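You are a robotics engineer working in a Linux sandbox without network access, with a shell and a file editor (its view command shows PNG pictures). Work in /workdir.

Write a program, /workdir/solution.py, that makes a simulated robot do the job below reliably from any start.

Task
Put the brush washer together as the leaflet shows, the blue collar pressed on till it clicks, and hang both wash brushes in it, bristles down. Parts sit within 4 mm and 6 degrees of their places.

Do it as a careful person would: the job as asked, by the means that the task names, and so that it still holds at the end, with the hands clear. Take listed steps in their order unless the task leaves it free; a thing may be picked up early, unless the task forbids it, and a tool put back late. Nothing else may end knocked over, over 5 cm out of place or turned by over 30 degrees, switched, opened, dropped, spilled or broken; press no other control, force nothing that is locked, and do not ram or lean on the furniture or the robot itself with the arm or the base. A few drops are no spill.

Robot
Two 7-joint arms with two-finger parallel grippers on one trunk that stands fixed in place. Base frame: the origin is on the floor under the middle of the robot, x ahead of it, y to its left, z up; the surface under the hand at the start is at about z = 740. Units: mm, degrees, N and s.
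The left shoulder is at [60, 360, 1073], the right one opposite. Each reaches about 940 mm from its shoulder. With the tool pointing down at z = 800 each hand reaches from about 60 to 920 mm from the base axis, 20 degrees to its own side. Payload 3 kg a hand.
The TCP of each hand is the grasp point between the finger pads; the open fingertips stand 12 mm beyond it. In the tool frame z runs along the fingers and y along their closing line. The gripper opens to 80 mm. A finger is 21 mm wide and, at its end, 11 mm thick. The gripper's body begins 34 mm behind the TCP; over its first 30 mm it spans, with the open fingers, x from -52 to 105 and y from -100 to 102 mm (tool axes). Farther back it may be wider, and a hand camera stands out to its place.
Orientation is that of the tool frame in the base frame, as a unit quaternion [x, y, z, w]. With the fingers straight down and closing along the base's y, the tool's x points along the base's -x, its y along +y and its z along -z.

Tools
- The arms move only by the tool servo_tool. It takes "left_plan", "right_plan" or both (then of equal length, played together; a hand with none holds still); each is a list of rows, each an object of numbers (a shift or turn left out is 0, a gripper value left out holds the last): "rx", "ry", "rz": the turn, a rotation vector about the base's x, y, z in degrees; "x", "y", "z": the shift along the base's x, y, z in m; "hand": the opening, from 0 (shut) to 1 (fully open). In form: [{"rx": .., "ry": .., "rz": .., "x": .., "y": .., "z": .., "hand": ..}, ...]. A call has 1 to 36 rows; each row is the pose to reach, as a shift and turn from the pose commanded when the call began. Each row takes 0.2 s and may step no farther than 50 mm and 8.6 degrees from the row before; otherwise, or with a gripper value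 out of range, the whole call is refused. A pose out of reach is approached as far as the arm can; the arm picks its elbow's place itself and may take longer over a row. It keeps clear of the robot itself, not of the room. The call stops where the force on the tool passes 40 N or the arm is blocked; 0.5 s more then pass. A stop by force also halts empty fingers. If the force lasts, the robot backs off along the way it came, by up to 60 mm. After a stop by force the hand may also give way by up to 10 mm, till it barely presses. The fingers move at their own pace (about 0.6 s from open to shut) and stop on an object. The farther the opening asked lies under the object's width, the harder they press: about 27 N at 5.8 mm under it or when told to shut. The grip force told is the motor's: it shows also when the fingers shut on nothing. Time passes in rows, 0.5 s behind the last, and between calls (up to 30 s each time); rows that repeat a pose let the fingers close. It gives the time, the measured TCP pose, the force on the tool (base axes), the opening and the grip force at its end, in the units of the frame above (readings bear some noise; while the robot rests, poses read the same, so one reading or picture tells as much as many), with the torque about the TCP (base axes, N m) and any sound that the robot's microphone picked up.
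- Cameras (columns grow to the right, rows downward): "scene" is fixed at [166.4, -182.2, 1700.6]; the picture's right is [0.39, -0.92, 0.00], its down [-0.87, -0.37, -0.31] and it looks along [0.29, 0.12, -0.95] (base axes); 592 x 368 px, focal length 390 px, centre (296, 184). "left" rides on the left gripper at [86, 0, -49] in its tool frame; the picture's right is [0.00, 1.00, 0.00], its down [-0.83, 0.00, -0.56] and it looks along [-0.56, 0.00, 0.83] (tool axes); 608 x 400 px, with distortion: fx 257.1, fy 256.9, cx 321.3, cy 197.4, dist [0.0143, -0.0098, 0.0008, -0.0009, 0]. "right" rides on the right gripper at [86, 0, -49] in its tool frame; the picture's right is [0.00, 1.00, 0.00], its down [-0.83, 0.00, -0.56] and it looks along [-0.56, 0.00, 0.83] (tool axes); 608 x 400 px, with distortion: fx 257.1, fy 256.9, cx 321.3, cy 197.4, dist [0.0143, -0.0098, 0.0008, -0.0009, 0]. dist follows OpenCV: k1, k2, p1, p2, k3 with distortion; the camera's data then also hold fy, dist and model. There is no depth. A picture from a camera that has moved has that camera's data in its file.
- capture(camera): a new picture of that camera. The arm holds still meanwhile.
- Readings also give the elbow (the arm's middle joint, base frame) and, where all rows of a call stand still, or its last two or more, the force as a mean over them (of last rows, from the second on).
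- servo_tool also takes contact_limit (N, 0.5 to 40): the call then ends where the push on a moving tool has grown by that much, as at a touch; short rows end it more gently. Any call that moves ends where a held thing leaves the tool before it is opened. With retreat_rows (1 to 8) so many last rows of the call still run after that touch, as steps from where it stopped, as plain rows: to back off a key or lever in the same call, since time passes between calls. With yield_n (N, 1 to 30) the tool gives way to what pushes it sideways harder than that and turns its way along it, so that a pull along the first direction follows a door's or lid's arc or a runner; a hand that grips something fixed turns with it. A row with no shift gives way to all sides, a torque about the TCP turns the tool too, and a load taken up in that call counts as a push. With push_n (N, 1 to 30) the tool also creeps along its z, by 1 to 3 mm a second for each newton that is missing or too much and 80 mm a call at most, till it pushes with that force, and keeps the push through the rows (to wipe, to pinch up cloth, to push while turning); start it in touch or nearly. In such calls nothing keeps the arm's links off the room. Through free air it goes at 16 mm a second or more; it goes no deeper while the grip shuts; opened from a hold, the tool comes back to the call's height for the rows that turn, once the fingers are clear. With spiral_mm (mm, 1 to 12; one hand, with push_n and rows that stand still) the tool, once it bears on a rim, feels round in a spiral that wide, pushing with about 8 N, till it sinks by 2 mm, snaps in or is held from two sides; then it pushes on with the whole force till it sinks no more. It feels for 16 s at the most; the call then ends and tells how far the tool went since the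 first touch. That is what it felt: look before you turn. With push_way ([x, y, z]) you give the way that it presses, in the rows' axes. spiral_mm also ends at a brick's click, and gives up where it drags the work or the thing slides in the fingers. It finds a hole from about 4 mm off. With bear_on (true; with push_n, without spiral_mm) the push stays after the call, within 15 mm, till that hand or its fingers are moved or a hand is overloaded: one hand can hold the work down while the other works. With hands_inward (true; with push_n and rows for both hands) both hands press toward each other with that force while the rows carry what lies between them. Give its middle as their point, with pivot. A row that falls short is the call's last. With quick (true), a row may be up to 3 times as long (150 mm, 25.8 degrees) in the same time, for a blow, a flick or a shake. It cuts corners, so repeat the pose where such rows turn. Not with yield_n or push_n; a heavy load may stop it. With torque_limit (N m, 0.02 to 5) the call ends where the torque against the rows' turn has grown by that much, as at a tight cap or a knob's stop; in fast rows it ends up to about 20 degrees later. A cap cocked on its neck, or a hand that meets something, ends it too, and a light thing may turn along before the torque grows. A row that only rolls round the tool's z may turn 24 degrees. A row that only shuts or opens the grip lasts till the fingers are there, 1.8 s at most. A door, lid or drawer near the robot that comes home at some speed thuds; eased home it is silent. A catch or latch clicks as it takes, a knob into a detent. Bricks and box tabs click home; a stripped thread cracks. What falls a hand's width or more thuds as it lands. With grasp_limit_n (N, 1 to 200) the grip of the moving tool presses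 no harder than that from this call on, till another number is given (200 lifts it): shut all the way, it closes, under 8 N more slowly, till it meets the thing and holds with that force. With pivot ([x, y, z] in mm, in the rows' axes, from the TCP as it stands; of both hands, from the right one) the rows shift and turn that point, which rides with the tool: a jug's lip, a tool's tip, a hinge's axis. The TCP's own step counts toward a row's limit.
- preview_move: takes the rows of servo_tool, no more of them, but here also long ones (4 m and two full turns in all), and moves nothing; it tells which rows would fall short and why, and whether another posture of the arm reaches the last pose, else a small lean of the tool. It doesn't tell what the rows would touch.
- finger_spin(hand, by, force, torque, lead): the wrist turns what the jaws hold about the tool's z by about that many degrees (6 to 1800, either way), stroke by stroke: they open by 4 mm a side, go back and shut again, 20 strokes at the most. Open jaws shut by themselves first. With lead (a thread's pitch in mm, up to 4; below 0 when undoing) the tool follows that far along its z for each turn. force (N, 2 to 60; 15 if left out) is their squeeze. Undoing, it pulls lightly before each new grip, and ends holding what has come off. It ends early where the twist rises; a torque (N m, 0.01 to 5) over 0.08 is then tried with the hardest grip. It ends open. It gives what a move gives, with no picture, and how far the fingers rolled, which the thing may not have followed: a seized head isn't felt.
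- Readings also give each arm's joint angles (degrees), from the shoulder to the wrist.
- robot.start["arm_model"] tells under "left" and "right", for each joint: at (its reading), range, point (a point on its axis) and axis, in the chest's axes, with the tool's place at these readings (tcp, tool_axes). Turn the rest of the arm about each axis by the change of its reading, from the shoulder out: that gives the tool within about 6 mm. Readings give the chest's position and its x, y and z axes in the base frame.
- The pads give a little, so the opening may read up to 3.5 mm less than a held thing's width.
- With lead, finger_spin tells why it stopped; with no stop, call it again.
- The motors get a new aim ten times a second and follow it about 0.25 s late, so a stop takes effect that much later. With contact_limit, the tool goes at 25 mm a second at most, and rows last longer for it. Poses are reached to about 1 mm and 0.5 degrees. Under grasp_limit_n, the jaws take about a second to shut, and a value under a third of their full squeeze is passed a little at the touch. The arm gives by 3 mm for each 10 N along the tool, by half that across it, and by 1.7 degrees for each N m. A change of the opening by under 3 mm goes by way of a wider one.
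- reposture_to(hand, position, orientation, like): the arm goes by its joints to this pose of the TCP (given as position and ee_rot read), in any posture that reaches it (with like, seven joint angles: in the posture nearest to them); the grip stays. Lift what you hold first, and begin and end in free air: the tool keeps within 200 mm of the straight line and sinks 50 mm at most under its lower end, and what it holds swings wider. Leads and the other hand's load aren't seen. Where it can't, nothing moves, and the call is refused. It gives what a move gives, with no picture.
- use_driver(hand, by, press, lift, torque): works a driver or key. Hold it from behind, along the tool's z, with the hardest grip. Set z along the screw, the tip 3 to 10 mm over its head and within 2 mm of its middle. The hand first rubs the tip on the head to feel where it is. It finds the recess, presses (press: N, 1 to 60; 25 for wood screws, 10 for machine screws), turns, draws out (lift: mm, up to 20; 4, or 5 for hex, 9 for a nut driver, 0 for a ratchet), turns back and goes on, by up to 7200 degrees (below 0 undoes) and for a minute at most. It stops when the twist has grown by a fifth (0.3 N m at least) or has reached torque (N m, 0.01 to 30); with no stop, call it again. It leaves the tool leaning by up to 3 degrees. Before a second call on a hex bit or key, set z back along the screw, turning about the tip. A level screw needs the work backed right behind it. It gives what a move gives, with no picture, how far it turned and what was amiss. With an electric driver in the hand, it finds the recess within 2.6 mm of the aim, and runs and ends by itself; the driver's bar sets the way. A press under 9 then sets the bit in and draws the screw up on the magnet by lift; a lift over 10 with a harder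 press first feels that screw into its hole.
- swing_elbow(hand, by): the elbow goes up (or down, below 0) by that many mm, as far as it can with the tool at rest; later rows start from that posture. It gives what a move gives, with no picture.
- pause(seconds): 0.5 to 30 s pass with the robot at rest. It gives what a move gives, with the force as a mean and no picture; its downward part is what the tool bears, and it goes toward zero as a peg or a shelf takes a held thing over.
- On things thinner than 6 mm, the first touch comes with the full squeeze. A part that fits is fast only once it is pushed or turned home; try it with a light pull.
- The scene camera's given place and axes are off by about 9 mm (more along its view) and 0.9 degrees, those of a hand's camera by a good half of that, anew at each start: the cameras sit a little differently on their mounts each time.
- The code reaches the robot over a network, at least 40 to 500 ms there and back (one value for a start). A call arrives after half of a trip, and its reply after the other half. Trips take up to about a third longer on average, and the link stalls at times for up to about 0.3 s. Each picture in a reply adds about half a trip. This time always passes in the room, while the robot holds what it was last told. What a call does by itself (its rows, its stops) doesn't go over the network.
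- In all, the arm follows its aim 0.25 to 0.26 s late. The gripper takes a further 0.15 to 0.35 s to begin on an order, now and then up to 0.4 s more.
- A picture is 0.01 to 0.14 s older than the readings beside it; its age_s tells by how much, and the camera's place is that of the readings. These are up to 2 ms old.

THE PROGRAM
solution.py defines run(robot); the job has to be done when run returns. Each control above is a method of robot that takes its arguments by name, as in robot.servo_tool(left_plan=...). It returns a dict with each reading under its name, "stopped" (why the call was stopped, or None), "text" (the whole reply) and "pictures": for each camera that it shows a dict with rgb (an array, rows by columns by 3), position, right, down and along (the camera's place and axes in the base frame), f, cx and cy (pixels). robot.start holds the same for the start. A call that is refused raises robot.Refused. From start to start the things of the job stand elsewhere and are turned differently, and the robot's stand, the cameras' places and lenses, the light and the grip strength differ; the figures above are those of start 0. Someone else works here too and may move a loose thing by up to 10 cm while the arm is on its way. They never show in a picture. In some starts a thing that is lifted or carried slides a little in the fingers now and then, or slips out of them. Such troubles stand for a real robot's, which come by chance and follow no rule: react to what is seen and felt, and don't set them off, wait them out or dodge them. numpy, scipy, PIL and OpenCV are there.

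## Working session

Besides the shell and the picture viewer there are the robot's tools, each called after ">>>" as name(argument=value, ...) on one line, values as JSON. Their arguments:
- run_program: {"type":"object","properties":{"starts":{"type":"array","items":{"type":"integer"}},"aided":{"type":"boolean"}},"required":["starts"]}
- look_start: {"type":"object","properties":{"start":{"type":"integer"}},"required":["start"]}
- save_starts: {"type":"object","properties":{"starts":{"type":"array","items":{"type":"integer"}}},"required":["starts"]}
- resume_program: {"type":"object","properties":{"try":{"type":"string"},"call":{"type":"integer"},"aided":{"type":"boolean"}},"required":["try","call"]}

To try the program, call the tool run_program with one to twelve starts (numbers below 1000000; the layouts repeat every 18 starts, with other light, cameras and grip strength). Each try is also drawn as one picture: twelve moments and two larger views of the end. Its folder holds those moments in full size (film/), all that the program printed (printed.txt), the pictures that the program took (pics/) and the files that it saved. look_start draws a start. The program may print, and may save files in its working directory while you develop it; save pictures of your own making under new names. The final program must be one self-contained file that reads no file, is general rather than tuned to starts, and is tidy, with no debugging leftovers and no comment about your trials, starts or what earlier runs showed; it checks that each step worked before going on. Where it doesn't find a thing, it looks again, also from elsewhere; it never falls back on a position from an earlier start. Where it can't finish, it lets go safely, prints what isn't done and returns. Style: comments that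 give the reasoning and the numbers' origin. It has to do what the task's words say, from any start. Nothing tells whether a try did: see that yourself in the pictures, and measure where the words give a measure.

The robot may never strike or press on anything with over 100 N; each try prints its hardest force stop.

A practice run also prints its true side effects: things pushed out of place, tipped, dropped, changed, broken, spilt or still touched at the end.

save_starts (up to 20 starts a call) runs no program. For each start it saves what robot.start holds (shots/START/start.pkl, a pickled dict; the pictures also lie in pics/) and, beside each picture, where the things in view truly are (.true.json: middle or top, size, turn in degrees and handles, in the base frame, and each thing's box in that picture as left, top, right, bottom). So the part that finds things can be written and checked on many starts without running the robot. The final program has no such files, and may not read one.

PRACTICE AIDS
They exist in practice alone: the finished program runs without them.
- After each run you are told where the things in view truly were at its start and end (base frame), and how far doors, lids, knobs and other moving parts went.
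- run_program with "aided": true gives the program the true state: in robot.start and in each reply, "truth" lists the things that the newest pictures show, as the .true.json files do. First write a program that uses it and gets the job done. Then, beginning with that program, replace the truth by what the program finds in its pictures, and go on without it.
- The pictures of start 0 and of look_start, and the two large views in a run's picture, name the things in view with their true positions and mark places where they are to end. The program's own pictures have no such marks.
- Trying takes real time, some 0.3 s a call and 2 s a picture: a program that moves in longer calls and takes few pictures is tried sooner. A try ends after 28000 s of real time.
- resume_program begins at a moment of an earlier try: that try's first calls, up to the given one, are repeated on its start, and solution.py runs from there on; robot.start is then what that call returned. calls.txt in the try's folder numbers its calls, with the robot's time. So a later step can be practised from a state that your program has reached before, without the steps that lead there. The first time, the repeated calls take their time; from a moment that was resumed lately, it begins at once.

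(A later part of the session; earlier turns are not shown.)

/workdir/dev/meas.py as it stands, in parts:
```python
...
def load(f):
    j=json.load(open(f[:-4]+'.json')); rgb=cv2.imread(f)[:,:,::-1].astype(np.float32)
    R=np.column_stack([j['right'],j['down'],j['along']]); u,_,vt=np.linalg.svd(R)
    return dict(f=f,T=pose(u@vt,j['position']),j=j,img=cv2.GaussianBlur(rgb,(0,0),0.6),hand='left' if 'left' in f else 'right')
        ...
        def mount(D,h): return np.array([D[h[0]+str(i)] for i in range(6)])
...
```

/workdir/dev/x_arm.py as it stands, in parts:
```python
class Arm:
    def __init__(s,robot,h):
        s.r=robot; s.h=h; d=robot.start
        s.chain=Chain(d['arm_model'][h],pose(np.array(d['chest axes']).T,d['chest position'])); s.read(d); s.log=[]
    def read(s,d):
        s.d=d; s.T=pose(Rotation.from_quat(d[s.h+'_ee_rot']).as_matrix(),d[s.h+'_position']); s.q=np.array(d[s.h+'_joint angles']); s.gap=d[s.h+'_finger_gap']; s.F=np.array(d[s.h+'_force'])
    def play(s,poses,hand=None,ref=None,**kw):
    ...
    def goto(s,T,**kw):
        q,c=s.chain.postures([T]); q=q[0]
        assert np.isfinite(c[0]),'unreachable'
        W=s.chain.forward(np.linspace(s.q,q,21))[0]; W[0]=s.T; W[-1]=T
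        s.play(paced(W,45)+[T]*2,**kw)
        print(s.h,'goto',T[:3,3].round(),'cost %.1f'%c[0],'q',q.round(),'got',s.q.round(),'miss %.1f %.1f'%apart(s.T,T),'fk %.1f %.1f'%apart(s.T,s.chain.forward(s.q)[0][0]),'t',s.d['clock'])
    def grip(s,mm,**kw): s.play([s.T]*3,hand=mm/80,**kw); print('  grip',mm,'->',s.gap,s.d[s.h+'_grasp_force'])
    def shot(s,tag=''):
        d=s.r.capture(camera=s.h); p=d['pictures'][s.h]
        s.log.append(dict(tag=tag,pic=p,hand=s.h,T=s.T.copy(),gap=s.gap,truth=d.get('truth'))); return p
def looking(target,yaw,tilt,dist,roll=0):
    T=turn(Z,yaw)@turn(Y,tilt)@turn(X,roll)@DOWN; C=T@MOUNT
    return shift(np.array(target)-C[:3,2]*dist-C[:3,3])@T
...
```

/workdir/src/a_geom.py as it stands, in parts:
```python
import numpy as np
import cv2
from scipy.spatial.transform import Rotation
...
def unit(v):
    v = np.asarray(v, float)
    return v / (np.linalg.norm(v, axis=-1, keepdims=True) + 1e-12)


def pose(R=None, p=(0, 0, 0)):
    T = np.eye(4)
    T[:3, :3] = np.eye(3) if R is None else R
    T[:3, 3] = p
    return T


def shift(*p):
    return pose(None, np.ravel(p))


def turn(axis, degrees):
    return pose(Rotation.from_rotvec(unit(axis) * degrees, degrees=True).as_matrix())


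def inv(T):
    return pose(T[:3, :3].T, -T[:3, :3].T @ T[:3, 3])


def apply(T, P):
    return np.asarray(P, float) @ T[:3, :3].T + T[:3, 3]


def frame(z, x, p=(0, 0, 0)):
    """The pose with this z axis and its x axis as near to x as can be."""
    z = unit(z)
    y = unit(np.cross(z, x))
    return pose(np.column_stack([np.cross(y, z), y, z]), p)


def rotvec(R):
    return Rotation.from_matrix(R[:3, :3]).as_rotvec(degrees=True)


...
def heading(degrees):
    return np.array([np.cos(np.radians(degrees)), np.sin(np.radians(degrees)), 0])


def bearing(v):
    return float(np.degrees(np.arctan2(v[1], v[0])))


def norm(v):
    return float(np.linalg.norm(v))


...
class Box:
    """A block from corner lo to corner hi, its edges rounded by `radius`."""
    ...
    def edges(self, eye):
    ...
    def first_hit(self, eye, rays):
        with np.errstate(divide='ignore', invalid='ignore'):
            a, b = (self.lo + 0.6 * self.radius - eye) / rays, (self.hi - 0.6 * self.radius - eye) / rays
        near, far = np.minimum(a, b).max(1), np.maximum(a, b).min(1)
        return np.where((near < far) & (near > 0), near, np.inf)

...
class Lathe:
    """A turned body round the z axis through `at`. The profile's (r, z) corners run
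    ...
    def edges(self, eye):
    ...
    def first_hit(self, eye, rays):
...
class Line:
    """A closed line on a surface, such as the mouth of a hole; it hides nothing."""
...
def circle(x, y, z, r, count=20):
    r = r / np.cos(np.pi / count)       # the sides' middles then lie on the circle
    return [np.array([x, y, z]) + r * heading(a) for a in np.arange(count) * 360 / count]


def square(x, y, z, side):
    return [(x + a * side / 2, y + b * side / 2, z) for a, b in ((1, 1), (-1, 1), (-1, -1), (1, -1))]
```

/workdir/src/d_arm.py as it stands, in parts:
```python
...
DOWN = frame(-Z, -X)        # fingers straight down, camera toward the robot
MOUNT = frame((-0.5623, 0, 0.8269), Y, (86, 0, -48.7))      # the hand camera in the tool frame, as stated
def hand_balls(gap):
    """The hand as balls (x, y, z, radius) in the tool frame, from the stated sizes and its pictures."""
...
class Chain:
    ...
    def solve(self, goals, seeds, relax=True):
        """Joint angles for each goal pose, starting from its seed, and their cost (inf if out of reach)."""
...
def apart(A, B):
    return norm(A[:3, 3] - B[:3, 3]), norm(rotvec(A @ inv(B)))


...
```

```bash
cd /workdir; ls runs/006_start2; cat > src/b_parts.py <<'E'


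# ----------------------------------------------------------------- the parts
# All sizes were measured by fitting these shapes to close pictures from several sides.

BOARD_THICK = 10.7
PLATE_TOP, POT_FLOOR, POT_RIM = 7.5, 10.0, 76.3
SOCKET_X, SOCKET_TOP = 61.0, 47.5
POST_LENGTH = 131.0
BAR_THICK, CAP_TOP = 11.8, 25.6
HOLE_X = {'yellow': -44.0, 'green': -78.0}      # the leaflet hangs the yellow brush next to the post
SHOULDER = 99.3                                 # from a brush's tip to the step that it hangs by

BRUSH = [Lathe([(0, 0), (2.4, 7), (3.5, 14), (3.7, 27.3), (4.3, 59.4), (4.3, SHOULDER), (7, SHOULDER), (7, 131.5),
                (4.55, 135.5), (4.25, 160), (2.7, 186.7), (0, 188.7)], rings=(3, 4, 6), step=2.5)]

# Each part's z axis points up as it will sit in the washer.
SHAPES = {
    # Origin under the pot's middle, x toward the socket. The plate's lower edges drown in its shadow.
    'pot': [Box((-55, -55, 0), (78, 55, PLATE_TOP), 1.3, creases=False, foot=False),
            Lathe([(0, PLATE_TOP), (44, PLATE_TOP), (44, POT_RIM - 0.6), (43.4, POT_RIM), (41.4, POT_RIM),
                   (40.8, POT_RIM - 0.6), (40.8, POT_FLOOR), (0, POT_FLOOR)], rings=(5,)),
            Box((SOCKET_X - 9.3, -9.3, PLATE_TOP), (SOCKET_X + 9.3, 9.3, SOCKET_TOP), step=2.5, foot=False),
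            Line(square(SOCKET_X, 0, SOCKET_TOP, 10.55), step=2)],
    # Origin between its feet, which hide under the disc.
    'sieve': [Lathe([(0, 11), (38.5, 11), (38.5, 12.6), (2.5, 12.6), (2.5, 65), (5.3, 65), (6.3, 66), (6.3, 83),
                     (4.3, 85), (0, 85)], rings=(2,), step=2.5)],
    'collar': [Lathe([(44.5, 0), (47.8, 0), (47.8, 10.6), (46.8, 11.6), (29.5, 11.6), (29.5, 25.2), (26.3, 25.2),
                      (26.3, 8), (44.5, 8)], rings=(5, 6), step=3)],
    'post': [Box((-5, -5, 0), (5, 5, POST_LENGTH), 0.3, step=2.5)],
    # Origin in the mouth of the square hole under the cap, the arm along -x.
    'hanger': [Box((-90, -12, 0), (9.3, 12, BAR_THICK), step=3),
               Box((-9.2, -9.2, BAR_THICK), (9.2, 9.2, CAP_TOP), step=2.5, foot=False)]
    + [Line(circle(x, 0, BAR_THICK, 5.05)) for x in HOLE_X.values()],
    'yellow': BRUSH,
    'green': BRUSH,
    # Origin in the middle of its top, x across it and away from the robot.
    'board': [Line([(165, 240, 0), (-165, 240, 0), (-165, -240, 0), (165, -240, 0)], step=10)],
    # Origin under the middle of its lower edge, x away from the robot; the sheet leans back by 30 degrees.
    'leaflet': [Line([(0, -210, 5), (0, 210, 5), (150.5, 210, 265), (150.5, -210, 265)], (-0.87, 0, 0.5), step=10)],
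}
E
cat > src/c_fit.py <<'E'


# ------------------------------------------------- fitting shapes to pictures

def nudged(T, step):
    """T shifted by step[:3] and turned by step[3:] about its own axes."""
    return T @ pose(Rotation.from_rotvec(step[3:], degrees=True).as_matrix(), step[:3])


def offset(A, B):
    """The step that nudges A onto B."""
    D = inv(A) @ B
    return np.r_[D[:3, 3], rotvec(D)]


class Unknown:
    """A pose to be fitted, with what is known beforehand: a guess and its spread along and round its own axes."""

    def __init__(self, T, spread):
        self.T = T
        self.expect(spread)

    def expect(self, spread):
        self.guess, self.weight = self.T, np.diag(1 / np.array(spread, float) ** 2)


class Thing(Unknown):
    """A part, posed in the base frame or, while it is held, in its hand's tool frame."""

    def __init__(self, name, T, spread=(20, 20, 20, 15, 15, 15), hand=None):
        super().__init__(T, spread)
        self.name, self.solids, self.hand = name, SHAPES[name], hand

    def pose_in(self, view):
        return view.tools[self.hand] @ self.T if self.hand else self.T


class View:
    """A hand camera's picture. Its true place is the stated one, corrected by the fitted error of the
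    camera's mount and by this picture's own share of noise in the arm's readings."""

    def __init__(self, picture, hand, mount, tools, gaps):
        self.hand, self.mount, self.tools, self.gaps = hand, mount, tools, gaps
        self.stated = frame(picture['along'], picture['right'], picture['position'])
        self.noise = Unknown(np.eye(4), (0.15, 0.15, 0.15, 0.03, 0.03, 0.03))
        self.f = np.array([picture['f'], picture.get('fy', picture['f'])], float)
        self.centre = np.array([picture['cx'], picture['cy']], float)
        self.lens = np.array(picture.get('dist', np.zeros(5)), float)
        self.rgb = np.asarray(picture['rgb'], np.uint8)
        self.smooth = cv2.GaussianBlur(self.rgb.astype(np.float32), (0, 0), 0.7)
        self.size = np.array(self.rgb.shape[1::-1])
        self.open = np.ones(self.rgb.shape[:2], np.uint8)
        self.mask_hands()

    @property
    def T(self):
        return self.stated @ self.mount.T @ self.noise.T

    def project(self, P):
        """The pixels of points, and the points in the camera's frame."""
        C = apply(inv(self.T), P)
        x, y = (C[:, :2] / np.maximum(C[:, 2:], 1e-3)).T
        k1, k2, p1, p2, k3 = self.lens
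        r2 = np.minimum(x * x + y * y, 2.5)     # the lens formula folds back far outside the picture
        gain = 1 + r2 * (k1 + r2 * (k2 + r2 * k3))
        x, y = x * gain + 2 * p1 * x * y + p2 * (r2 + 2 * x * x), y * gain + p1 * (r2 + 2 * y * y) + 2 * p2 * x * y
        return np.column_stack([x, y]) * self.f + self.centre, C

    def mask_hands(self):
        """Marks where the hands hide the scene."""
        for hand, tool in self.tools.items():
            balls = hand_balls(self.gaps[hand])
            if hand == self.hand:
                balls = balls[balls[:, 0] < 30]
            pixels, C = self.project(apply(tool, balls[:, :3]))
            for (u, v), point, radius in zip(pixels, C, balls[:, 3]):
                if point[2] > radius + 15 and max(abs(u), abs(v)) < 2000:
                    reach = (radius + 1.5) * self.f[0] * norm(point) / point[2] ** 2 + 1
                    cv2.circle(self.open, (round(u), round(v)), round(reach), 0, -1)

    def shows(self, pixels, C, margin=5):
        inside = (C[:, 2] > 25) & (pixels > margin).all(1) & (pixels < self.size - margin).all(1)
        u, v = np.clip(pixels, 0, self.size - 1).astype(int).T
        return inside & (self.open[v, u] > 0)

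    def hidden(self, P, things):
        """Which points lie behind one of the things."""
        eye = self.T[:3, 3]
        far, rays = np.linalg.norm(P - eye, axis=1), unit(P - eye)
        behind = np.zeros(len(P), bool)
        for thing in things:
            back = inv(thing.pose_in(self))
            for solid in thing.solids:
                behind |= solid.first_hit(apply(back, eye), rays @ back[:3, :3].T) < far - 2.5
        return behind

    def outline(self, thing, others):
        """The thing's edges in sight: points in its own frame, their pixels and the normals there."""
        T = thing.pose_in(self)
        eye = apply(inv(T), self.T[:3, 3])
        local, tangent, facing = (np.concatenate(a) for a in zip(*(s.edges(eye) for s in thing.solids)))
        local, tangent = local[facing], tangent[facing]
        pixels, C = self.project(apply(T, local))
        keep = np.flatnonzero(self.shows(pixels, C))
        keep = keep[~self.hidden(apply(T, local[keep]), [thing] + [o for o in others if o is not thing])]
        along = unit(self.project(apply(T, local[keep] + 0.1 * tangent[keep]))[0] - pixels[keep])
        return local[keep], pixels[keep], along[:, ::-1] * (-1, 1)

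    def sample(self, pixels, image=None):
        pixels = pixels.astype(np.float32)
        return cv2.remap(self.smooth if image is None else image, pixels[..., 0], pixels[..., 1], cv2.INTER_CUBIC,
                         borderMode=cv2.BORDER_REPLICATE)

    def find_edges(self, pixels, normals, reach):
        """For each pixel the best edge within reach across it: how far off it lies, and how sure it is (0 to 1)."""
        s = np.arange(-np.ceil(reach) - 1, np.ceil(reach) + 1.1, 0.5)
        line = pixels[:, None] + s[:, None] * normals[:, None]
        aside = normals[:, None, ::-1] * (-1, 1)
        left, right = self.sample(line - aside), self.sample(line + aside)
        profile = (left + right + 2 * self.sample(line)) / 4
        slope = np.linalg.norm(profile[:, 2:] - profile[:, :-2], axis=2)
        crossing = np.linalg.norm(left - right, axis=2)[:, 2:-2] / 2       # an edge that runs another way
        s, before, at, after = s[2:-2], slope[:, :-2], slope[:, 1:-1], slope[:, 2:]
        peak = (at >= before) & (at > after) & (crossing < 0.6 * at + 1)
        best = (peak * np.sqrt(at) * np.exp(-0.5 * (s / reach) ** 2)).argmax(1)
        before, at, after, peak = (a[np.arange(len(best)), best] for a in (before, at, after, peak))
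        # Grain and the wood's figure give slopes of up to about 4 grey levels a pixel.
        return (s[best] + 0.25 * (before - after) / np.minimum(before - 2 * at + after, -1e-3) * peak,
                peak * np.clip((at - 3) / 10, 0, 1))


def fit(things, views, others=(), reaches=(6, 4, 3, 2, 1.5), mounts=False):
    """Moves the things' poses (and with `mounts` the cameras' too) till their edges lie on the pictures' edges.
    The search narrows through `reaches`, in pixels. `others` only hide things."""
    unknowns = list(things) + [view.noise for view in views] * mounts + list({v.mount for v in views}) * mounts
    column = {unknown: slice(6 * i, 6 * i + 6) for i, unknown in enumerate(unknowns)}
    for reach in reaches:
        blocks, gaps, sure = [], [], []
        for view in views:
            for thing in things:
                local, pixels, normals = view.outline(thing, list(things) + list(others))
                if len(local) == 0:
                    continue
                gap, strength = view.find_edges(pixels, normals, reach)
                T = inv(view.T) @ thing.pose_in(view)
                C = apply(T, local)
                # How each gap changes as its point moves in the camera's frame.
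                pull = np.column_stack([normals, -(normals * C[:, :2]).sum(1) / C[:, 2]]) * view.f[0] / C[:, 2:]
                J = np.zeros((len(local), 6 * len(unknowns)))
                own = pull @ T[:3, :3]
                J[:, column[thing]] = np.hstack([own, np.radians(np.cross(local, own))])
                if mounts:
                    J[:, column[view.mount]] = -np.hstack([pull, np.radians(np.cross(C, pull))])
                    if thing.hand != view.hand:
                        J[:, column[view.noise]] = J[:, column[view.mount]]
                blocks.append(J), gaps.append(gap), sure.append(strength)
        if not blocks:
            return
        J, gaps, sure = np.vstack(blocks), np.concatenate(gaps), np.concatenate(sure)
        prior = block_diag(*(unknown.weight for unknown in unknowns))
        drift = np.concatenate([offset(unknown.guess, unknown.T) for unknown in unknowns])
        step = np.zeros(len(drift))
        for width in reach * np.array([1, 0.6, 0.4, 0.3]):
            # Neighbouring points share their errors, so each counts as if good to 1 pixel only.
            weight = sure / (1 + ((gaps - J @ step) / width) ** 2) ** 2
            information = (J.T * weight) @ J + prior
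            step = np.linalg.solve(information, (J.T * weight) @ gaps - prior @ drift)
        for unknown in unknowns:
            unknown.T = nudged(unknown.T, step[column[unknown]])
    covariance = np.linalg.inv(information)
    for unknown in unknowns:
        unknown.doubt = covariance[column[unknown], column[unknown]]


def support(thing, views, others=()):
    """The share of the thing's edges in sight that the pictures bear out."""
    agree = []
    for view in views:
        _, pixels, normals = view.outline(thing, others)
        if len(pixels):
            gap, strength = view.find_edges(pixels, normals, 2)
            agree += list(np.minimum(1, 2 * strength) * np.exp(-0.5 * (gap / 0.8) ** 2))
    return float(np.sum(agree) / (len(agree) + 8))
E
sed -i 's/^import cv2$/import cv2\nfrom scipy.linalg import block_diag/' src/a_geom.py
cat > dev/off.py <<'E'
import pickle,sys,time,glob,json
for f in ['a_geom','b_parts','c_fit','d_arm']: exec(open(f'/workdir/src/{f}.py').read())
np.set_printoptions(suppress=True,linewidth=170,precision=2)
def draw(views,things,out='/workdir/dev/v.png',zoom=2,cols=3,crop=True,mask=False,maxw=1500):
    ims=[]
    for v in views:
        im=v.rgb[:,:,::-1].copy()
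        if mask: im[v.open==0]//=2
        im=cv2.resize(im,None,fx=zoom,fy=zoom,interpolation=cv2.INTER_CUBIC); al=[]
        for t in things:
            _,p,n=v.outline(t,things); al.append(p)
            for u in p: cv2.circle(im,tuple(int(round(a)) for a in (u+0.5)*zoom-0.5),1 if zoom>1.5 else 0,(0,255,0) if t.name!='green' else (255,0,255),-1)
        al=np.vstack(al) if al else []
        if crop and len(al):
            lo=np.maximum(al.min(0)*zoom-25,0).astype(int); hi=(al.max(0)*zoom+25).astype(int); im=im[lo[1]:hi[1],lo[0]:hi[0]]
        ims.append(im[::-1,::-1])
    H=max(i.shape[0] for i in ims); W=max(i.shape[1] for i in ims)
    ims=[cv2.copyMakeBorder(i,0,H-i.shape[0],0,W-i.shape[1],0) for i in ims]
    while len(ims)%cols: ims.append(np.zeros_like(ims[0]))
    im=np.vstack([np.hstack(ims[i:i+cols]) for i in range(0,len(ims),cols)]); s=min(1,maxw/max(im.shape))
    cv2.imwrite(out,cv2.resize(im,None,fx=s,fy=s,interpolation=cv2.INTER_AREA))
E
cat > dev/t1.py <<'E'
from off import *
D=pickle.load(open(sys.argv[1],'rb')); T=D['truth']
M={h:Unknown(np.eye(4),(5,5,5,.7,.7,.7)) for h in('left','right')}
V=[View(l['pic'],l['hand'],M[l['hand']],{l['hand']:l['T']},{l['hand']:l['gap']}) for l in D['log']]
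for v,l in zip(V,D['log']):
    v.tag=l['tag']
    if v.tag!='rep': d=v.stated[:3,3]-(l['T']@MOUNT)[:3,3]; print(v.hand,v.tag,'base',d,'tool',d@l['T'][:3,:3],rotvec(v.stated@inv(l['T']@MOUNT)))
p=T['washer pot']; c=np.array(p['centre'])-11.5*heading(p['yaw']); c[2]=751
pot=Thing('pot',shift(c)@turn(Z,p['yaw']),(20,20,10,.05,.05,10))
b=T['brush washer board']; board=Thing('board',shift(*b['centre'][:2],751)@turn(Z,b['yaw']+90),(20,20,10,.05,.05,10))
t=time.time()
for v in V: v.noise.expect((.4,.4,.4,.06,.06,.06))
fit([pot,board],V,reaches=(12,9,6,4,3,2,1.5,1.5),mounts=True); print(time.time()-t)
print(pot.T[:3,3],bearing(pot.T[:3,0]),board.T[:3,3],c)
for h in M: print(h,offset(np.eye(4),M[h].T),np.sqrt(np.diag(M[h].doubt)))
for v in V: print(v.hand,v.tag,v.T[:3,:3]@v.noise.T[:3,3],rotvec(v.noise.T),'%.2f %.2f'%(support(pot,[v]),support(board,[v],[pot])))
draw([V[0],V[1],V[3],V[4]],[pot,board],zoom=2,cols=2,crop=False,mask=True)
E
cd dev; python3 t1.py ../runs/006_start2/log.pkl
```

```text
calls.txt
film
film.png
log.pkl
pics
printed.txt
solution.py
left A base [ 0.5  -0.43 -0.33] tool [-0.5  -0.43  0.33] [ 0.16 -0.01  0.01]
left B base [ 0.38 -0.52 -0.19] tool [-0.43 -0.52 -0.01] [ 0.09 -0.04 -0.  ]
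left pot base [ 0.29 -0.46  0.04] tool [-0.29 -0.46 -0.04] [ 0.13  0.04 -0.03]
left pot base [ 0.07 -0.46 -0.09] tool [-0.1  -0.46  0.05] [ 0.11 -0.02  0.  ]
left pot base [ 0.19 -0.6  -0.59] tool [-0.43 -0.19  0.73] [ 0.13 -0.11  0.13]
left pot base [ 0.25 -0.44 -0.32] tool [-0.39  0.32  0.32] [0.1  0.   0.01]
left pot base [ 0.19 -0.71 -0.4 ] tool [ 0.42 -0.61  0.4 ] [ 0.16 -0.05  0.04]
left pot base [ 0.32 -0.97 -0.18] tool [-0.32 -0.95 -0.25] [ 0.12 -0.02  0.09]
right A base [0.7 0.1 0.3] tool [-0.7  0.1 -0.3] [ 0.12 -0.02  0.04]
right B base [ 0.45 -0.11  0.54] tool [-0.14 -0.11 -0.69] [0.08 0.01 0.04]
right pot base [0.8  0.36 0.16] tool [-0.8   0.36 -0.16] [ 0.09 -0.09  0.01]
right pot base [0.64 0.26 0.43] tool [-0.34  0.26 -0.69] [ 0.08 -0.01  0.  ]
right pot base [0.61 0.23 0.  ] tool [-0.53 -0.37  0.13] [ 0.1  -0.04 -0.02]
right pot base [0.48 0.18 0.2 ] tool [-0.09 -0.51 -0.2 ] [0.06 0.03 0.01]
right pot base [ 0.79  0.03 -0.1 ] tool [-0.48  0.62  0.1 ] [ 0.15 -0.03 -0.01]
right pot base [ 0.85  0.26 -0.16] tool [-0.85  0.3   0.04] [ 0.15 -0.08  0.04]
2.3454127311706543
[425.52  -7.25 751.03] -29.756707094420975 [550.6   -2.51 750.08] [425.04  -7.25 751.  ]
left [0.91 0.63 0.72 0.02 0.09 0.04] [0.22 0.27 0.29 0.04 0.04 0.04]
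right [ 2.37  4.34 -1.7  -0.02  0.15 -0.14] [0.22 0.26 0.28 0.03 0.04 0.04]
left A [-0.05  0.06  0.3 ] [-0.02 -0.   -0.02] 0.66 0.80
left B [-0.08  0.13  0.33] [-0.01  0.01 -0.  ] 0.64 0.81
left pot [0.14 0.2  0.  ] [ 0.01  0.   -0.  ] 0.71 0.83
left pot [-0.05 -0.02 -0.  ] [ 0.   -0.02  0.03] 0.76 0.80
left pot [-0.16  0.09  0.15] [-0.02 -0.    0.01] 0.70 0.70
left pot [-0.02  0.38  0.26] [-0.02  0.02  0.02] 0.66 0.78
left pot [ 0.24 -0.01  0.01] [0.04 0.02 0.02] 0.70 0.71
left pot [ 0.03  0.16 -0.12] [ 0.01  0.   -0.01] 0.71 0.78
left rep [ 0.15  0.11 -0.2 ] [ 0.01 -0.01 -0.01] 0.71 0.78
left rep [ 0.14  0.07 -0.13] [-0.   -0.01 -0.01] 0.70 0.78
left rep [-0.08  0.   -0.11] [ 0.01 -0.   -0.  ] 0.72 0.78
left rep [ 0.15  0.08 -0.05] [-0.01 -0.   -0.01] 0.69 0.78
left rep [ 0.    0.06 -0.09] [ 0.   -0.01 -0.  ] 0.71 0.79
left rep [ 0.13 -0.09 -0.19] [ 0.   -0.01 -0.  ] 0.70 0.79
right A [-0.04 -0.2   0.22] [-0.03 -0.01 -0.01] 0.75 0.82
right B [ 0.18 -0.1   0.04] [-0.04 -0.03  0.02] 0.77 0.77
right pot [-0.14 -0.1   0.08] [-0.01 -0.02 -0.  ] 0.77 0.82
right pot [ 0.07 -0.02 -0.16] [-0.01 -0.02  0.01] 0.84 0.77
right pot [-0.28 -0.11 -0.08] [ 0.03  0.02 -0.02] 0.78 0.79
right pot [-0.43 -0.22 -0.1 ] [0.02 0.04 0.  ] 0.80 0.67
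right pot [-0.03 -0.3   0.29] [-0.05 -0.01  0.  ] 0.82 0.86
right pot [-0.    0.    0.02] [0.01 0.   0.  ] 0.81 0.87
right rep [ 0.07  0.08 -0.11] [ 0.01  0.01 -0.  ] 0.79 0.88
right rep [ 0.02 -0.05 -0.1 ] [ 0.02  0.01 -0.  ] 0.80 0.87
right rep [-0.04 -0.04 -0.12] [0.02 0.01 0.01] 0.79 0.87
right rep [-0.1  -0.17 -0.08] [ 0.02 -0.01 -0.01] 0.81 0.87
right rep [ 0.22 -0.05  0.04] [ 0.01 -0.   -0.01] 0.79 0.87
right rep [-0.05  0.04 -0.06] [0.01 0.01 0.01] 0.81 0.87
```

View /workdir/dev/v.png

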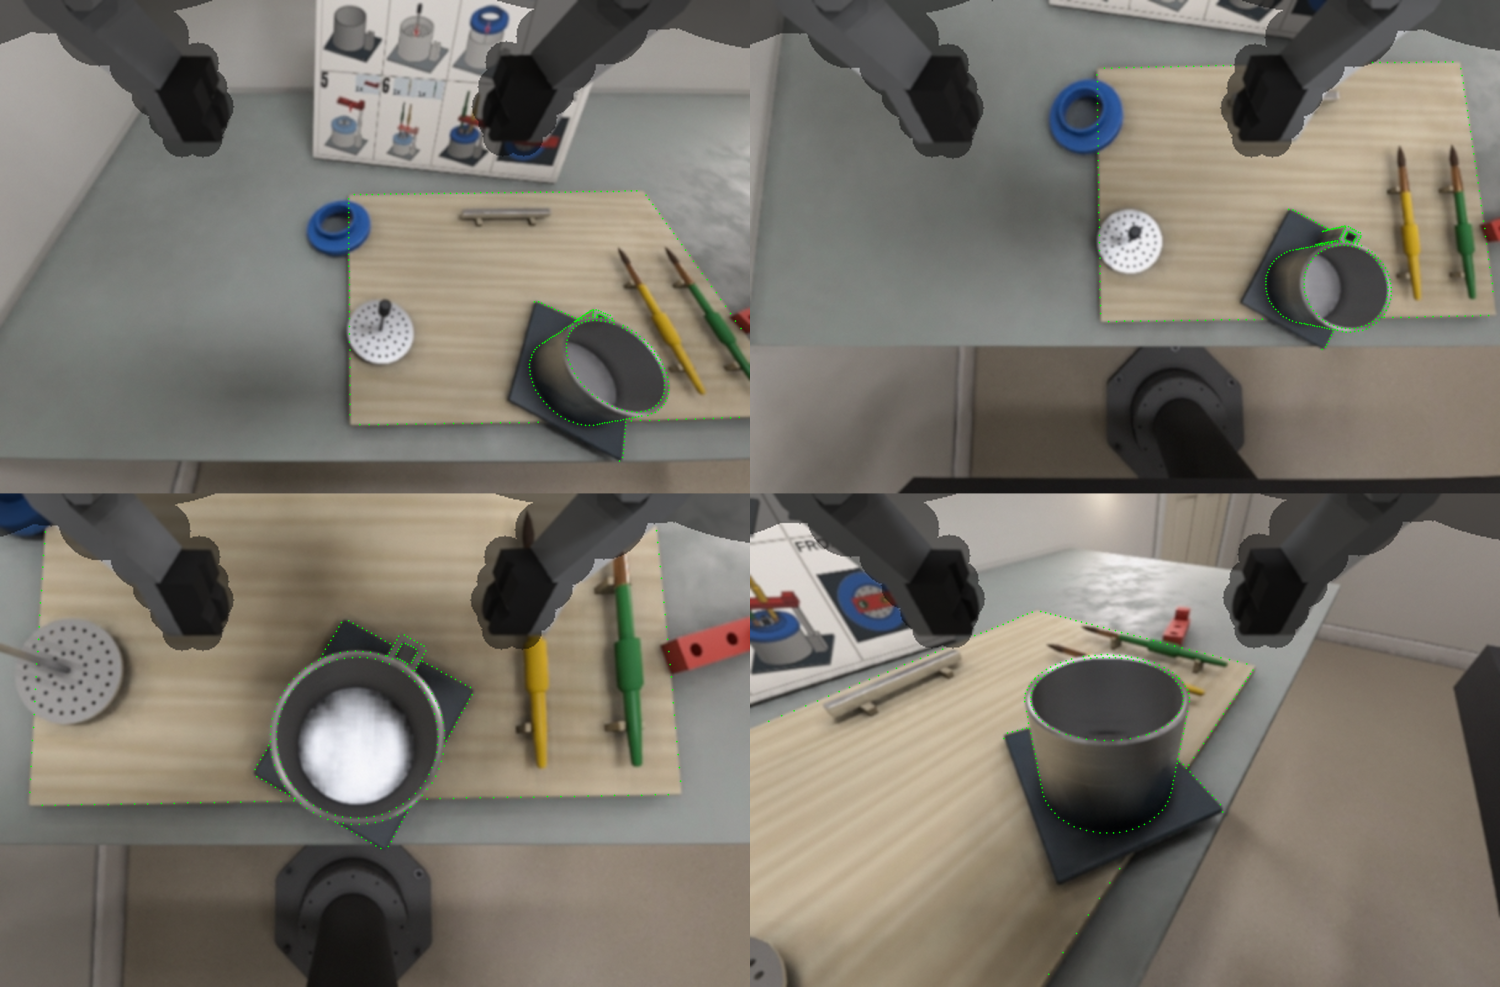

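```bash
cd /workdir
cat > dev/x_phys.py <<'E'
import pickle
def say(A,t=''): print('   ',t,A.T[:3,3],'F',A.F,'tq',A.d[A.h+'_torque'],'gap',A.gap,{k:v for k,v in A.d.items() if k not in KEYS and k!='truth'})
def exact(A,T):
    for i in range(3):
        A.line(T,still=2)
        if apart(A.T,T)[0]<0.4: break
def run(robot):
    global KEYS
    L=Arm(robot,'left'); R=Arm(robot,'right'); KEYS=set(robot.start)|{h+'_mean force' for h in('left','right')}
    pot=shift(490.9,-87.2,751)@turn(Z,158)
    R.goto(looking(pot[:3,3]+(0,0,80),90,-25,300))
    G=shift(403.4,192.1,740+77)@DOWN
    L.goto(shift(0,0,80)@G,hand=0.5); exact(L,G); L.grip(0); L.line(shift(0,0,110)@G); L.shot('sieve'); say(L)
    P=shift(490.9,-87.2,751+10+77)@DOWN
    L.line(shift(0,0,90)@P); exact(L,shift(0,0,75)@P); L.shot('sieve'); R.shot('sieve')
    L.line(shift(0,0,-8)@P,contact_limit=5); say(L,'sieve down'); L.shot('sieve'); L.grip(30); L.line(shift(0,0,100)@P); L.shot('sieve'); R.shot('sieve')
    G=shift(565.6,154.6,750.7+25)@DOWN
    L.goto(shift(0,0,120)@G,hand=1); L.line(shift(0,0,20)@G); exact(L,G); L.grip(0); L.line(shift(0,0,150)@G); L.shot('collar'); say(L)
    P=shift(490.9,-87.2,751+76.3-8+25)@DOWN
    L.line(shift(0,0,80)@P); R.shot('collar'); exact(L,shift(0,0,20)@P); L.shot('collar'); R.shot('collar')
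    L.line(shift(0,0,-4)@P,contact_limit=4); say(L,'collar touch')
    for i in range(14):
        L.play([shift(0,0,-1.2)@L.T]*3); say(L,'press')
        if L.F[2]>36: break
    R.shot('collar')
    L.grip(80); L.line(shift(0,0,100)@P); L.shot('collar'); R.shot('collar')
    L.goto(looking(pot[:3,3]+(0,0,100),-70,-25,300))
    # post
    def tilted(d,a):
        d=unit(d); return frame(-Z*np.cos(np.radians(a))+d*np.sin(np.radians(a)),d)
    def stand(yaw,a): return frame(-Z*np.sin(np.radians(a))+heading(yaw)*np.cos(np.radians(a)),-Z)
    post=frame(-heading(89.8),Z,np.array([595.9,-62.4,763.7])+65.5*heading(89.8))
    G=shift(apply(post,(4.5,0,86)))@tilted(heading(89.8),35)
    R.goto(shift(0,0,150)@G,hand=0.35); R.shot('post'); R.line(shift(0,0,20)@G); exact(R,G); say(R); R.grip(0); inh=inv(R.T)@post; R.line(shift(0,0,200)@G); R.shot('post'); say(R)
    P=pot@shift(61,0,7.5)@turn(Z,90)@inv(inh); print('approach',P[:3,2])
    R.goto(shift(0,0,130)@P); exact(R,shift(0,0,46)@P); R.shot('post'); L.shot('post')
    R.line(shift(0,0,-4)@P,contact_limit=6); say(R,'post in'); print(P[:3,3]); R.shot('post'); L.shot('post')
    R.grip(25); R.line(R.T@shift(0,0,-50)); R.shot('post'); L.shot('post'); R.line(shift(0,0,100)@R.T)
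    # hanger
    han=shift(627.8,-254.3,751)@turn(Z,-45.76)@shift(40.3,0,0)
    G=han@shift(0,0,25)@frame(-Z,-X)
    R.goto(shift(0,0,200)@G,hand=0.5); R.line(shift(0,0,20)@G); exact(R,G); R.grip(0); inh=inv(R.T)@han; R.line(shift(0,0,200)@G); R.shot('hanger'); say(R)
    H=pot@shift(61,0,7.5+131-22); P=H@inv(inh)
    R.goto(shift(0,0,80)@P); exact(R,shift(0,0,28)@P); R.shot('hanger'); L.shot('hanger')
    R.line(shift(0,0,-5)@P,contact_limit=6); say(R,'hanger on'); print(P[:3,3]); R.shot('hanger'); L.shot('hanger')
    R.grip(40); R.line(shift(0,0,100)@R.T); R.shot('hanger'); L.shot('hanger')
    for tip,x in (((530,-198.1,765.1),-44),((529.7,-263,765.3),-78)):
        br=frame(-heading(-.2),Z,tip)
        G=shift(apply(br,(4,0,124)))@tilted(heading(-.2),32)
        R.goto(shift(0,0,250)@G,hand=0.4); R.line(shift(0,0,20)@G); exact(R,G); say(R); R.grip(0); inh=inv(R.T)@br; R.line(shift(0,0,260)@G); R.shot('brush'); say(R)
        P=H@shift(x,0,11.8-99.3)@turn(Z,90)@inv(inh); print('approach',P[:3,2])
        R.goto(shift(0,0,130)@P); exact(R,shift(0,0,104)@P); R.shot('brush'); L.shot('brush')
        R.line(shift(0,0,-4)@P,contact_limit=5); say(R,'brush in'); print(P[:3,3]); R.shot('brush'); L.shot('brush')
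        R.grip(20); R.line(R.T@shift(0,0,-50)); R.shot('brush'); L.shot('brush'); R.line(shift(0,0,100)@R.T)
    pickle.dump(dict(log=L.log+R.log),open('log.pkl','wb'))
E
cat src/a_geom.py src/d_arm.py dev/x_arm.py dev/x_phys.py > solution.py
```

```text
(no output)
```

>>> run_program(starts=[0], aided=true)

```text
start 0: the program crashed; ended at 149 s after 99 calls; force stops 4, the hardest at 71 N; side effects: none; picture: runs/007_start0/film.png
truly, at the start (base frame, mm): washer pot middle [480.0, -82.0, 789.0], turned 158.0 degrees; scrub sieve middle [403.0, 193.0, 783.0], turned -23.0 degrees; square post middle [595.0, -62.0, 764.0], turned 101.0 degrees; brush hanger middle [627.0, -254.0, 764.0], turned -46.0 degrees; green wash brush middle [435.0, -262.0, 765.0], turned -90.0 degrees; yellow wash brush middle [435.0, -197.0, 765.0], turned -90.0 degrees; splash collar middle [566.0, 155.0, 763.0], turned -107.0 degrees; brush washer board middle [485.0, -66.0, 753.0], turned -90.0 degrees; brush washer leaflet middle [832.0, -85.0, 873.0], turned -85.0 degrees
truly, at the end (base frame, mm): washer pot middle [478.0, -83.0, 789.0], turned 157.0 degrees; scrub sieve middle [490.0, -88.0, 805.0], turned -26.0 degrees; square post middle [595.0, -62.0, 764.0], turned 66.0 degrees; brush hanger middle [397.0, -56.0, 794.0], turned 158.0 degrees; green wash brush middle [435.0, -262.0, 765.0], turned -90.0 degrees; yellow wash brush middle [435.0, -197.0, 765.0], turned -90.0 degrees; splash collar middle [488.0, -87.0, 832.0], turned -104.0 degrees; brush washer board middle [485.0, -66.0, 753.0], turned -90.0 degrees; brush washer leaflet middle [832.0, -85.0, 873.0], turned -85.0 degrees
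the stop); the commanded pose is now the measured one
     [598.6 -83.2 806.6] F [-0.4 -1.9  4.2] tq [-0.06, 0.29, 0.27] gap 27.7 {"right joints allow a turn about the tool's z of": [50.0, -350.0], 'stops so far': '4, the hardest at 71 N', 'stopped in row 3 (right hand)': 'the force on the tool passed its limit at 71 N (the readings are from after the stop); the commanded pose is now the measured one'}
  grip 0 -> 0.1 20.8
     [595.9 -84.  967. ] F [-0.3  0.1  0.6] tq [0.0, -0.03, -0.03] gap 0.1 {"right joints allow a turn about the tool's z of": [40.0, -280.0], 'stops so far': '4, the hardest at 71 N'}
approach [ 0.41446914  0.72791004 -0.54622551]
right goto [ 414. -104.  975.] cost 2.3 q [  28.  -16.    7.  159.  125.   28. -142.] got [  22.  -17.   12.  159.  125.   29. -140.] miss 1.0 0.3 fk 0.4 0.1 t 99.3
    post in [ 413.7 -104.1  841.9] F [-0.5 -0.6  0.4] tq [-0.01, -0.02, 0.02] gap 0.1 {"right joints allow a turn about the tool's z of": [290.0, -40.0], 'stops so far': '4, the hardest at 71 N'}
[ 414.32253569 -104.36334563  844.58765722]
  grip 25 -> 25.2 0.1
right goto [ 656. -283.  976.] cost 0.3 q [  7.  15.   0. 114.  -0.  52.  53.] got [ 17.  15. -10. 113.   3.  52.  51.] miss 2.0 0.1 fk 0.4 0.1 t 118.0
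  grip 0 -> 18.9 26.3
     [ 654.4 -284.1  976.6] F [-0.6  0.7 -0.2] tq [0.0, -0.03, 0.02] gap 18.9 {"right joints allow a turn about the tool's z of": [70.0, -270.0], 'stops so far': '4, the hardest at 71 N'}
right goto [434. -65. 972.] cost 0.3 q [  29.   -4.   10.  140.    1.   44. -121.] got [ 105.  -10.  -67.  139.  -11.   46. -111.] miss 2.7 1.6 fk 0.4 0.1 t 137.2
    hanger on [433.7 -64.9 888.1] F [ 0.4 -0.6 -0.9] tq [0.05, 0.03, 0.02] gap 18.9 {"right joints allow a turn about the tool's z of": [220.0, -130.0], 'stops so far': '4, the hardest at 71 N'}
[434.1510302  -64.62076464 892.2       ]
  grip 40 -> 39.5 0.0
Traceback (most recent call last):
  File "solution.py", line 403, in run
    R.goto(shift(0,0,250)@G,hand=0.4); R.line(shift(0,0,20)@G); exact(R,G); say(R); R.grip(0); inh=inv(R.T)@br; R.line(shift(0,0,260)@G); R.shot('brush'); say(R)
    ~~~~~~^^^^^^^^^^^^^^^^^^^^^^^^^^^
  File "solution.py", line 342, in goto
    assert np.isfinite(c[0]),'unreachable'
           ~~~~~~~~~~~^^^^^^
AssertionError: unreachable
```

```bash
cd /workdir; cut -c1-330 runs/007_start0/printed.txt | sed 's/{"[a-z]* joints allow[^]]*]//' | head -42; ls runs/007_start0/pics/*.png | xargs -n1 basename | tr '\n' ' '
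```

```text
right goto [ 491. -246.  977.] cost 0.3 q [   8.  -10.    1.  147.   36.   46. -108.] got [  16.  -10.   -8.  147.   34.   45. -107.] miss 1.1 0.0 fk 0.6 0.0 t 4.1
left goto [403. 192. 897.] cost 1.2 q [ 20.  -9.   6. 159.   2.  29.  25.] got [ 20.  -9.   6. 159.   2.  30.  25.] miss 0.9 0.0 fk 0.5 0.1 t 6.8
  grip 0 -> 12.2 27.2
     [402.8 191.4 927.2] F [ 0.3 -0.2 -1.1] tq [0.01, 0.03, -0.03] gap 12.2 }
  stopped: stopped in row 5 (left hand): the force on the tool changed by as much as was asked; the commanded pose now lies on the row's line, as far along as the tool got
    sieve down [491.5 -87.7 839. ] F [ 0.4  0.  -0.7] tq [-0.01, -0.05, 0.02] gap 12.2 , 'stopped in row 5 (left hand)': "the force on the tool changed by as much as was asked; the commanded pose now lies on the row's line, as far along as the tool got"}
  grip 30 -> 30.2 0.2
left goto [566. 155. 896.] cost 0.3 q [ 17.  15.   5. 128.  -2.  37.  23.] got [ 14.  15.   8. 128.  -4.  38.  25.] miss 2.3 0.3 fk 0.4 0.0 t 32.2
  grip 0 -> 56.6 26.5
     [566.6 153.1 926.4] F [ 0.1  0.  -1. ] tq [-0.02, 0.02, 0.03] gap 56.6 }
  stopped: stopped in row 3 (left hand): the force on the tool changed by as much as was asked; the commanded pose now lies on the row's line, as far along as the tool got
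    collar touch [492.  -87.2 851.6] F [-0.2  0.1  0. ] tq [0.06, 0.01, -0.04] gap 56.4 , 'stopped in row 3 (left hand)': "the force on the tool changed by as much as was asked; the commanded pose now lies on the row's line, as far along as the tool got"}
    press [491.8 -87.3 851.6] F [ 0.2 -0.4  0.2] tq [0.04, 0.05, 0.01] gap 56.4 }
    press [491.9 -87.4 851.4] F [-0.2  0.9  2.8] tq [0.16, 0.06, 0.01] gap 56.4 }
    press [491.9 -87.4 851.5] F [-0.5  1.6  4.5] tq [0.22, 0.07, -0.01] gap 56.4 }
    press [491.9 -87.4 851.4] F [ 0.  -1.1  7.5] tq [0.3, 0.12, -0.01] gap 56.4 }
    press [492.  -87.4 851.2] F [-0.5 -0.4  9.5] tq [0.4, 0.17, 0.03] gap 56.4 }
    press [492.  -87.4 851.2] F [-0.2 -0.5  9.1] tq [0.38, 0.19, 0.0] gap 56.4 }
    press [492.5 -87.7 850.9] F [-1.4  2.4 12.6] tq [0.61, 0.27, 0.0] gap 56.4 }
    press [492.4 -87.9 850.9] F [ 1.   1.9 14.6] tq [0.66, 0.26, 0.0] gap 56.4 }
    press [492.5 -87.9 850.7] F [ 0.1  1.9 16.4] tq [0.72, 0.29, 0.0] gap 56.4 }
    press [492.7 -88.  850.6] F [ 0.1  2.  18.8] tq [0.85, 0.29, -0.05] gap 56.4 }
    press [492.7 -88.  850.5] F [ 1.1  0.3 19.7] tq [0.86, 0.32, -0.04] gap 56.4 }
    press [492.8 -88.  850.4] F [ 1.   0.6 22.2] tq [0.92, 0.35, -0.02] gap 56.4 }
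    press [493.4 -88.1 849.6] F [ 0.   2.4 25.3] tq [1.09, 0.38, -0.14] gap 56.4 }
    press [493.5 -88.2 849.5] F [-1.2  3.8 25.3] tq [1.16, 0.37, -0.1] gap 56.6 }
  grip 80 -> 80.1 0.1
left goto [436.  62. 997.] cost 0.8 q [ 28. -12.  10. 150.  38.  25. -64.] got [ 18. -12.  20. 149.  41.  26. -66.] miss 1.9 0.3 fk 0.5 0.1 t 76.1
right goto [596. -83. 918.] cost 0.6 q [ 17.  19.   6. 121.  54.  39.  69.] got [ 24.  19.  -2. 121.  56.  41.  68.] miss 0.5 0.2 fk 0.4 0.1 t 83.3
  stopped: stopped in row 8 (right hand): the force on the tool passed its limit at 54 N (the readings are from after the stop); the commanded pose is now the measured one
  stopped: stopped in row 3 (right hand): the force on the tool passed its limit at 59 N (the readings are from after the stop); the commanded pose is now the measured one
  stopped: stopped in row 3 (right hand): the force on the tool passed its limit at 45 N (the readings are from after the stop); the commanded pose is now the measured one
  stopped: stopped in row 3 (right hand): the force on the tool passed its limit at 71 N (the readings are from after the stop); the commanded pose is now the measured one
     [598.6 -83.2 806.6] F [-0.4 -1.9  4.2] tq [-0.06, 0.29, 0.27] gap 27.7 , 'stops so far': '4, the hardest at 71 N', 'stopped in row 3 (right hand)': 'the force on the tool passed its limit at 71 N (the readings are from after the stop); the commanded pose is n
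  grip 0 -> 0.1 20.8
     [595.9 -84.  967. ] F [-0.3  0.1  0.6] tq [0.0, -0.03, -0.03] gap 0.1 , 'stops so far': '4, the hardest at 71 N'}
approach [ 0.41446914  0.72791004 -0.54622551]
right goto [ 414. -104.  975.] cost 2.3 q [  28.  -16.    7.  159.  125.   28. -142.] got [  22.  -17.   12.  159.  125.   29. -140.] miss 1.0 0.3 fk 0.4 0.1 t 99.3
    post in [ 413.7 -104.1  841.9] F [-0.5 -0.6  0.4] tq [-0.01, -0.02, 0.02] gap 0.1 , 'stops so far': '4, the hardest at 71 N'}
[ 414.32253569 -104.36334563  844.58765722]
  grip 25 -> 25.2 0.1
right goto [ 656. -283.  976.] cost 0.3 q [  7.  15.   0. 114.  -0.  52.  53.] got [ 17.  15. -10. 113.   3.  52.  51.] miss 2.0 0.1 fk 0.4 0.1 t 118.0
000_left.png 000_right.png 000_scene.png 010_left.png 015_left.png 016_right.png 019_left.png 022_left.png 023_right.png 033_left.png 036_right.png 039_left.png 040_right.png 059_right.png 063_left.png 064_right.png 070_right.png 079_right.png 085_right.png 086_left.png 089_right.png 090_left.png 093_right.png 094_left.png 105_right.png 112_right.png 113_left.png 115_right.png 117_left.png 120_right.png 121_left.png 
```

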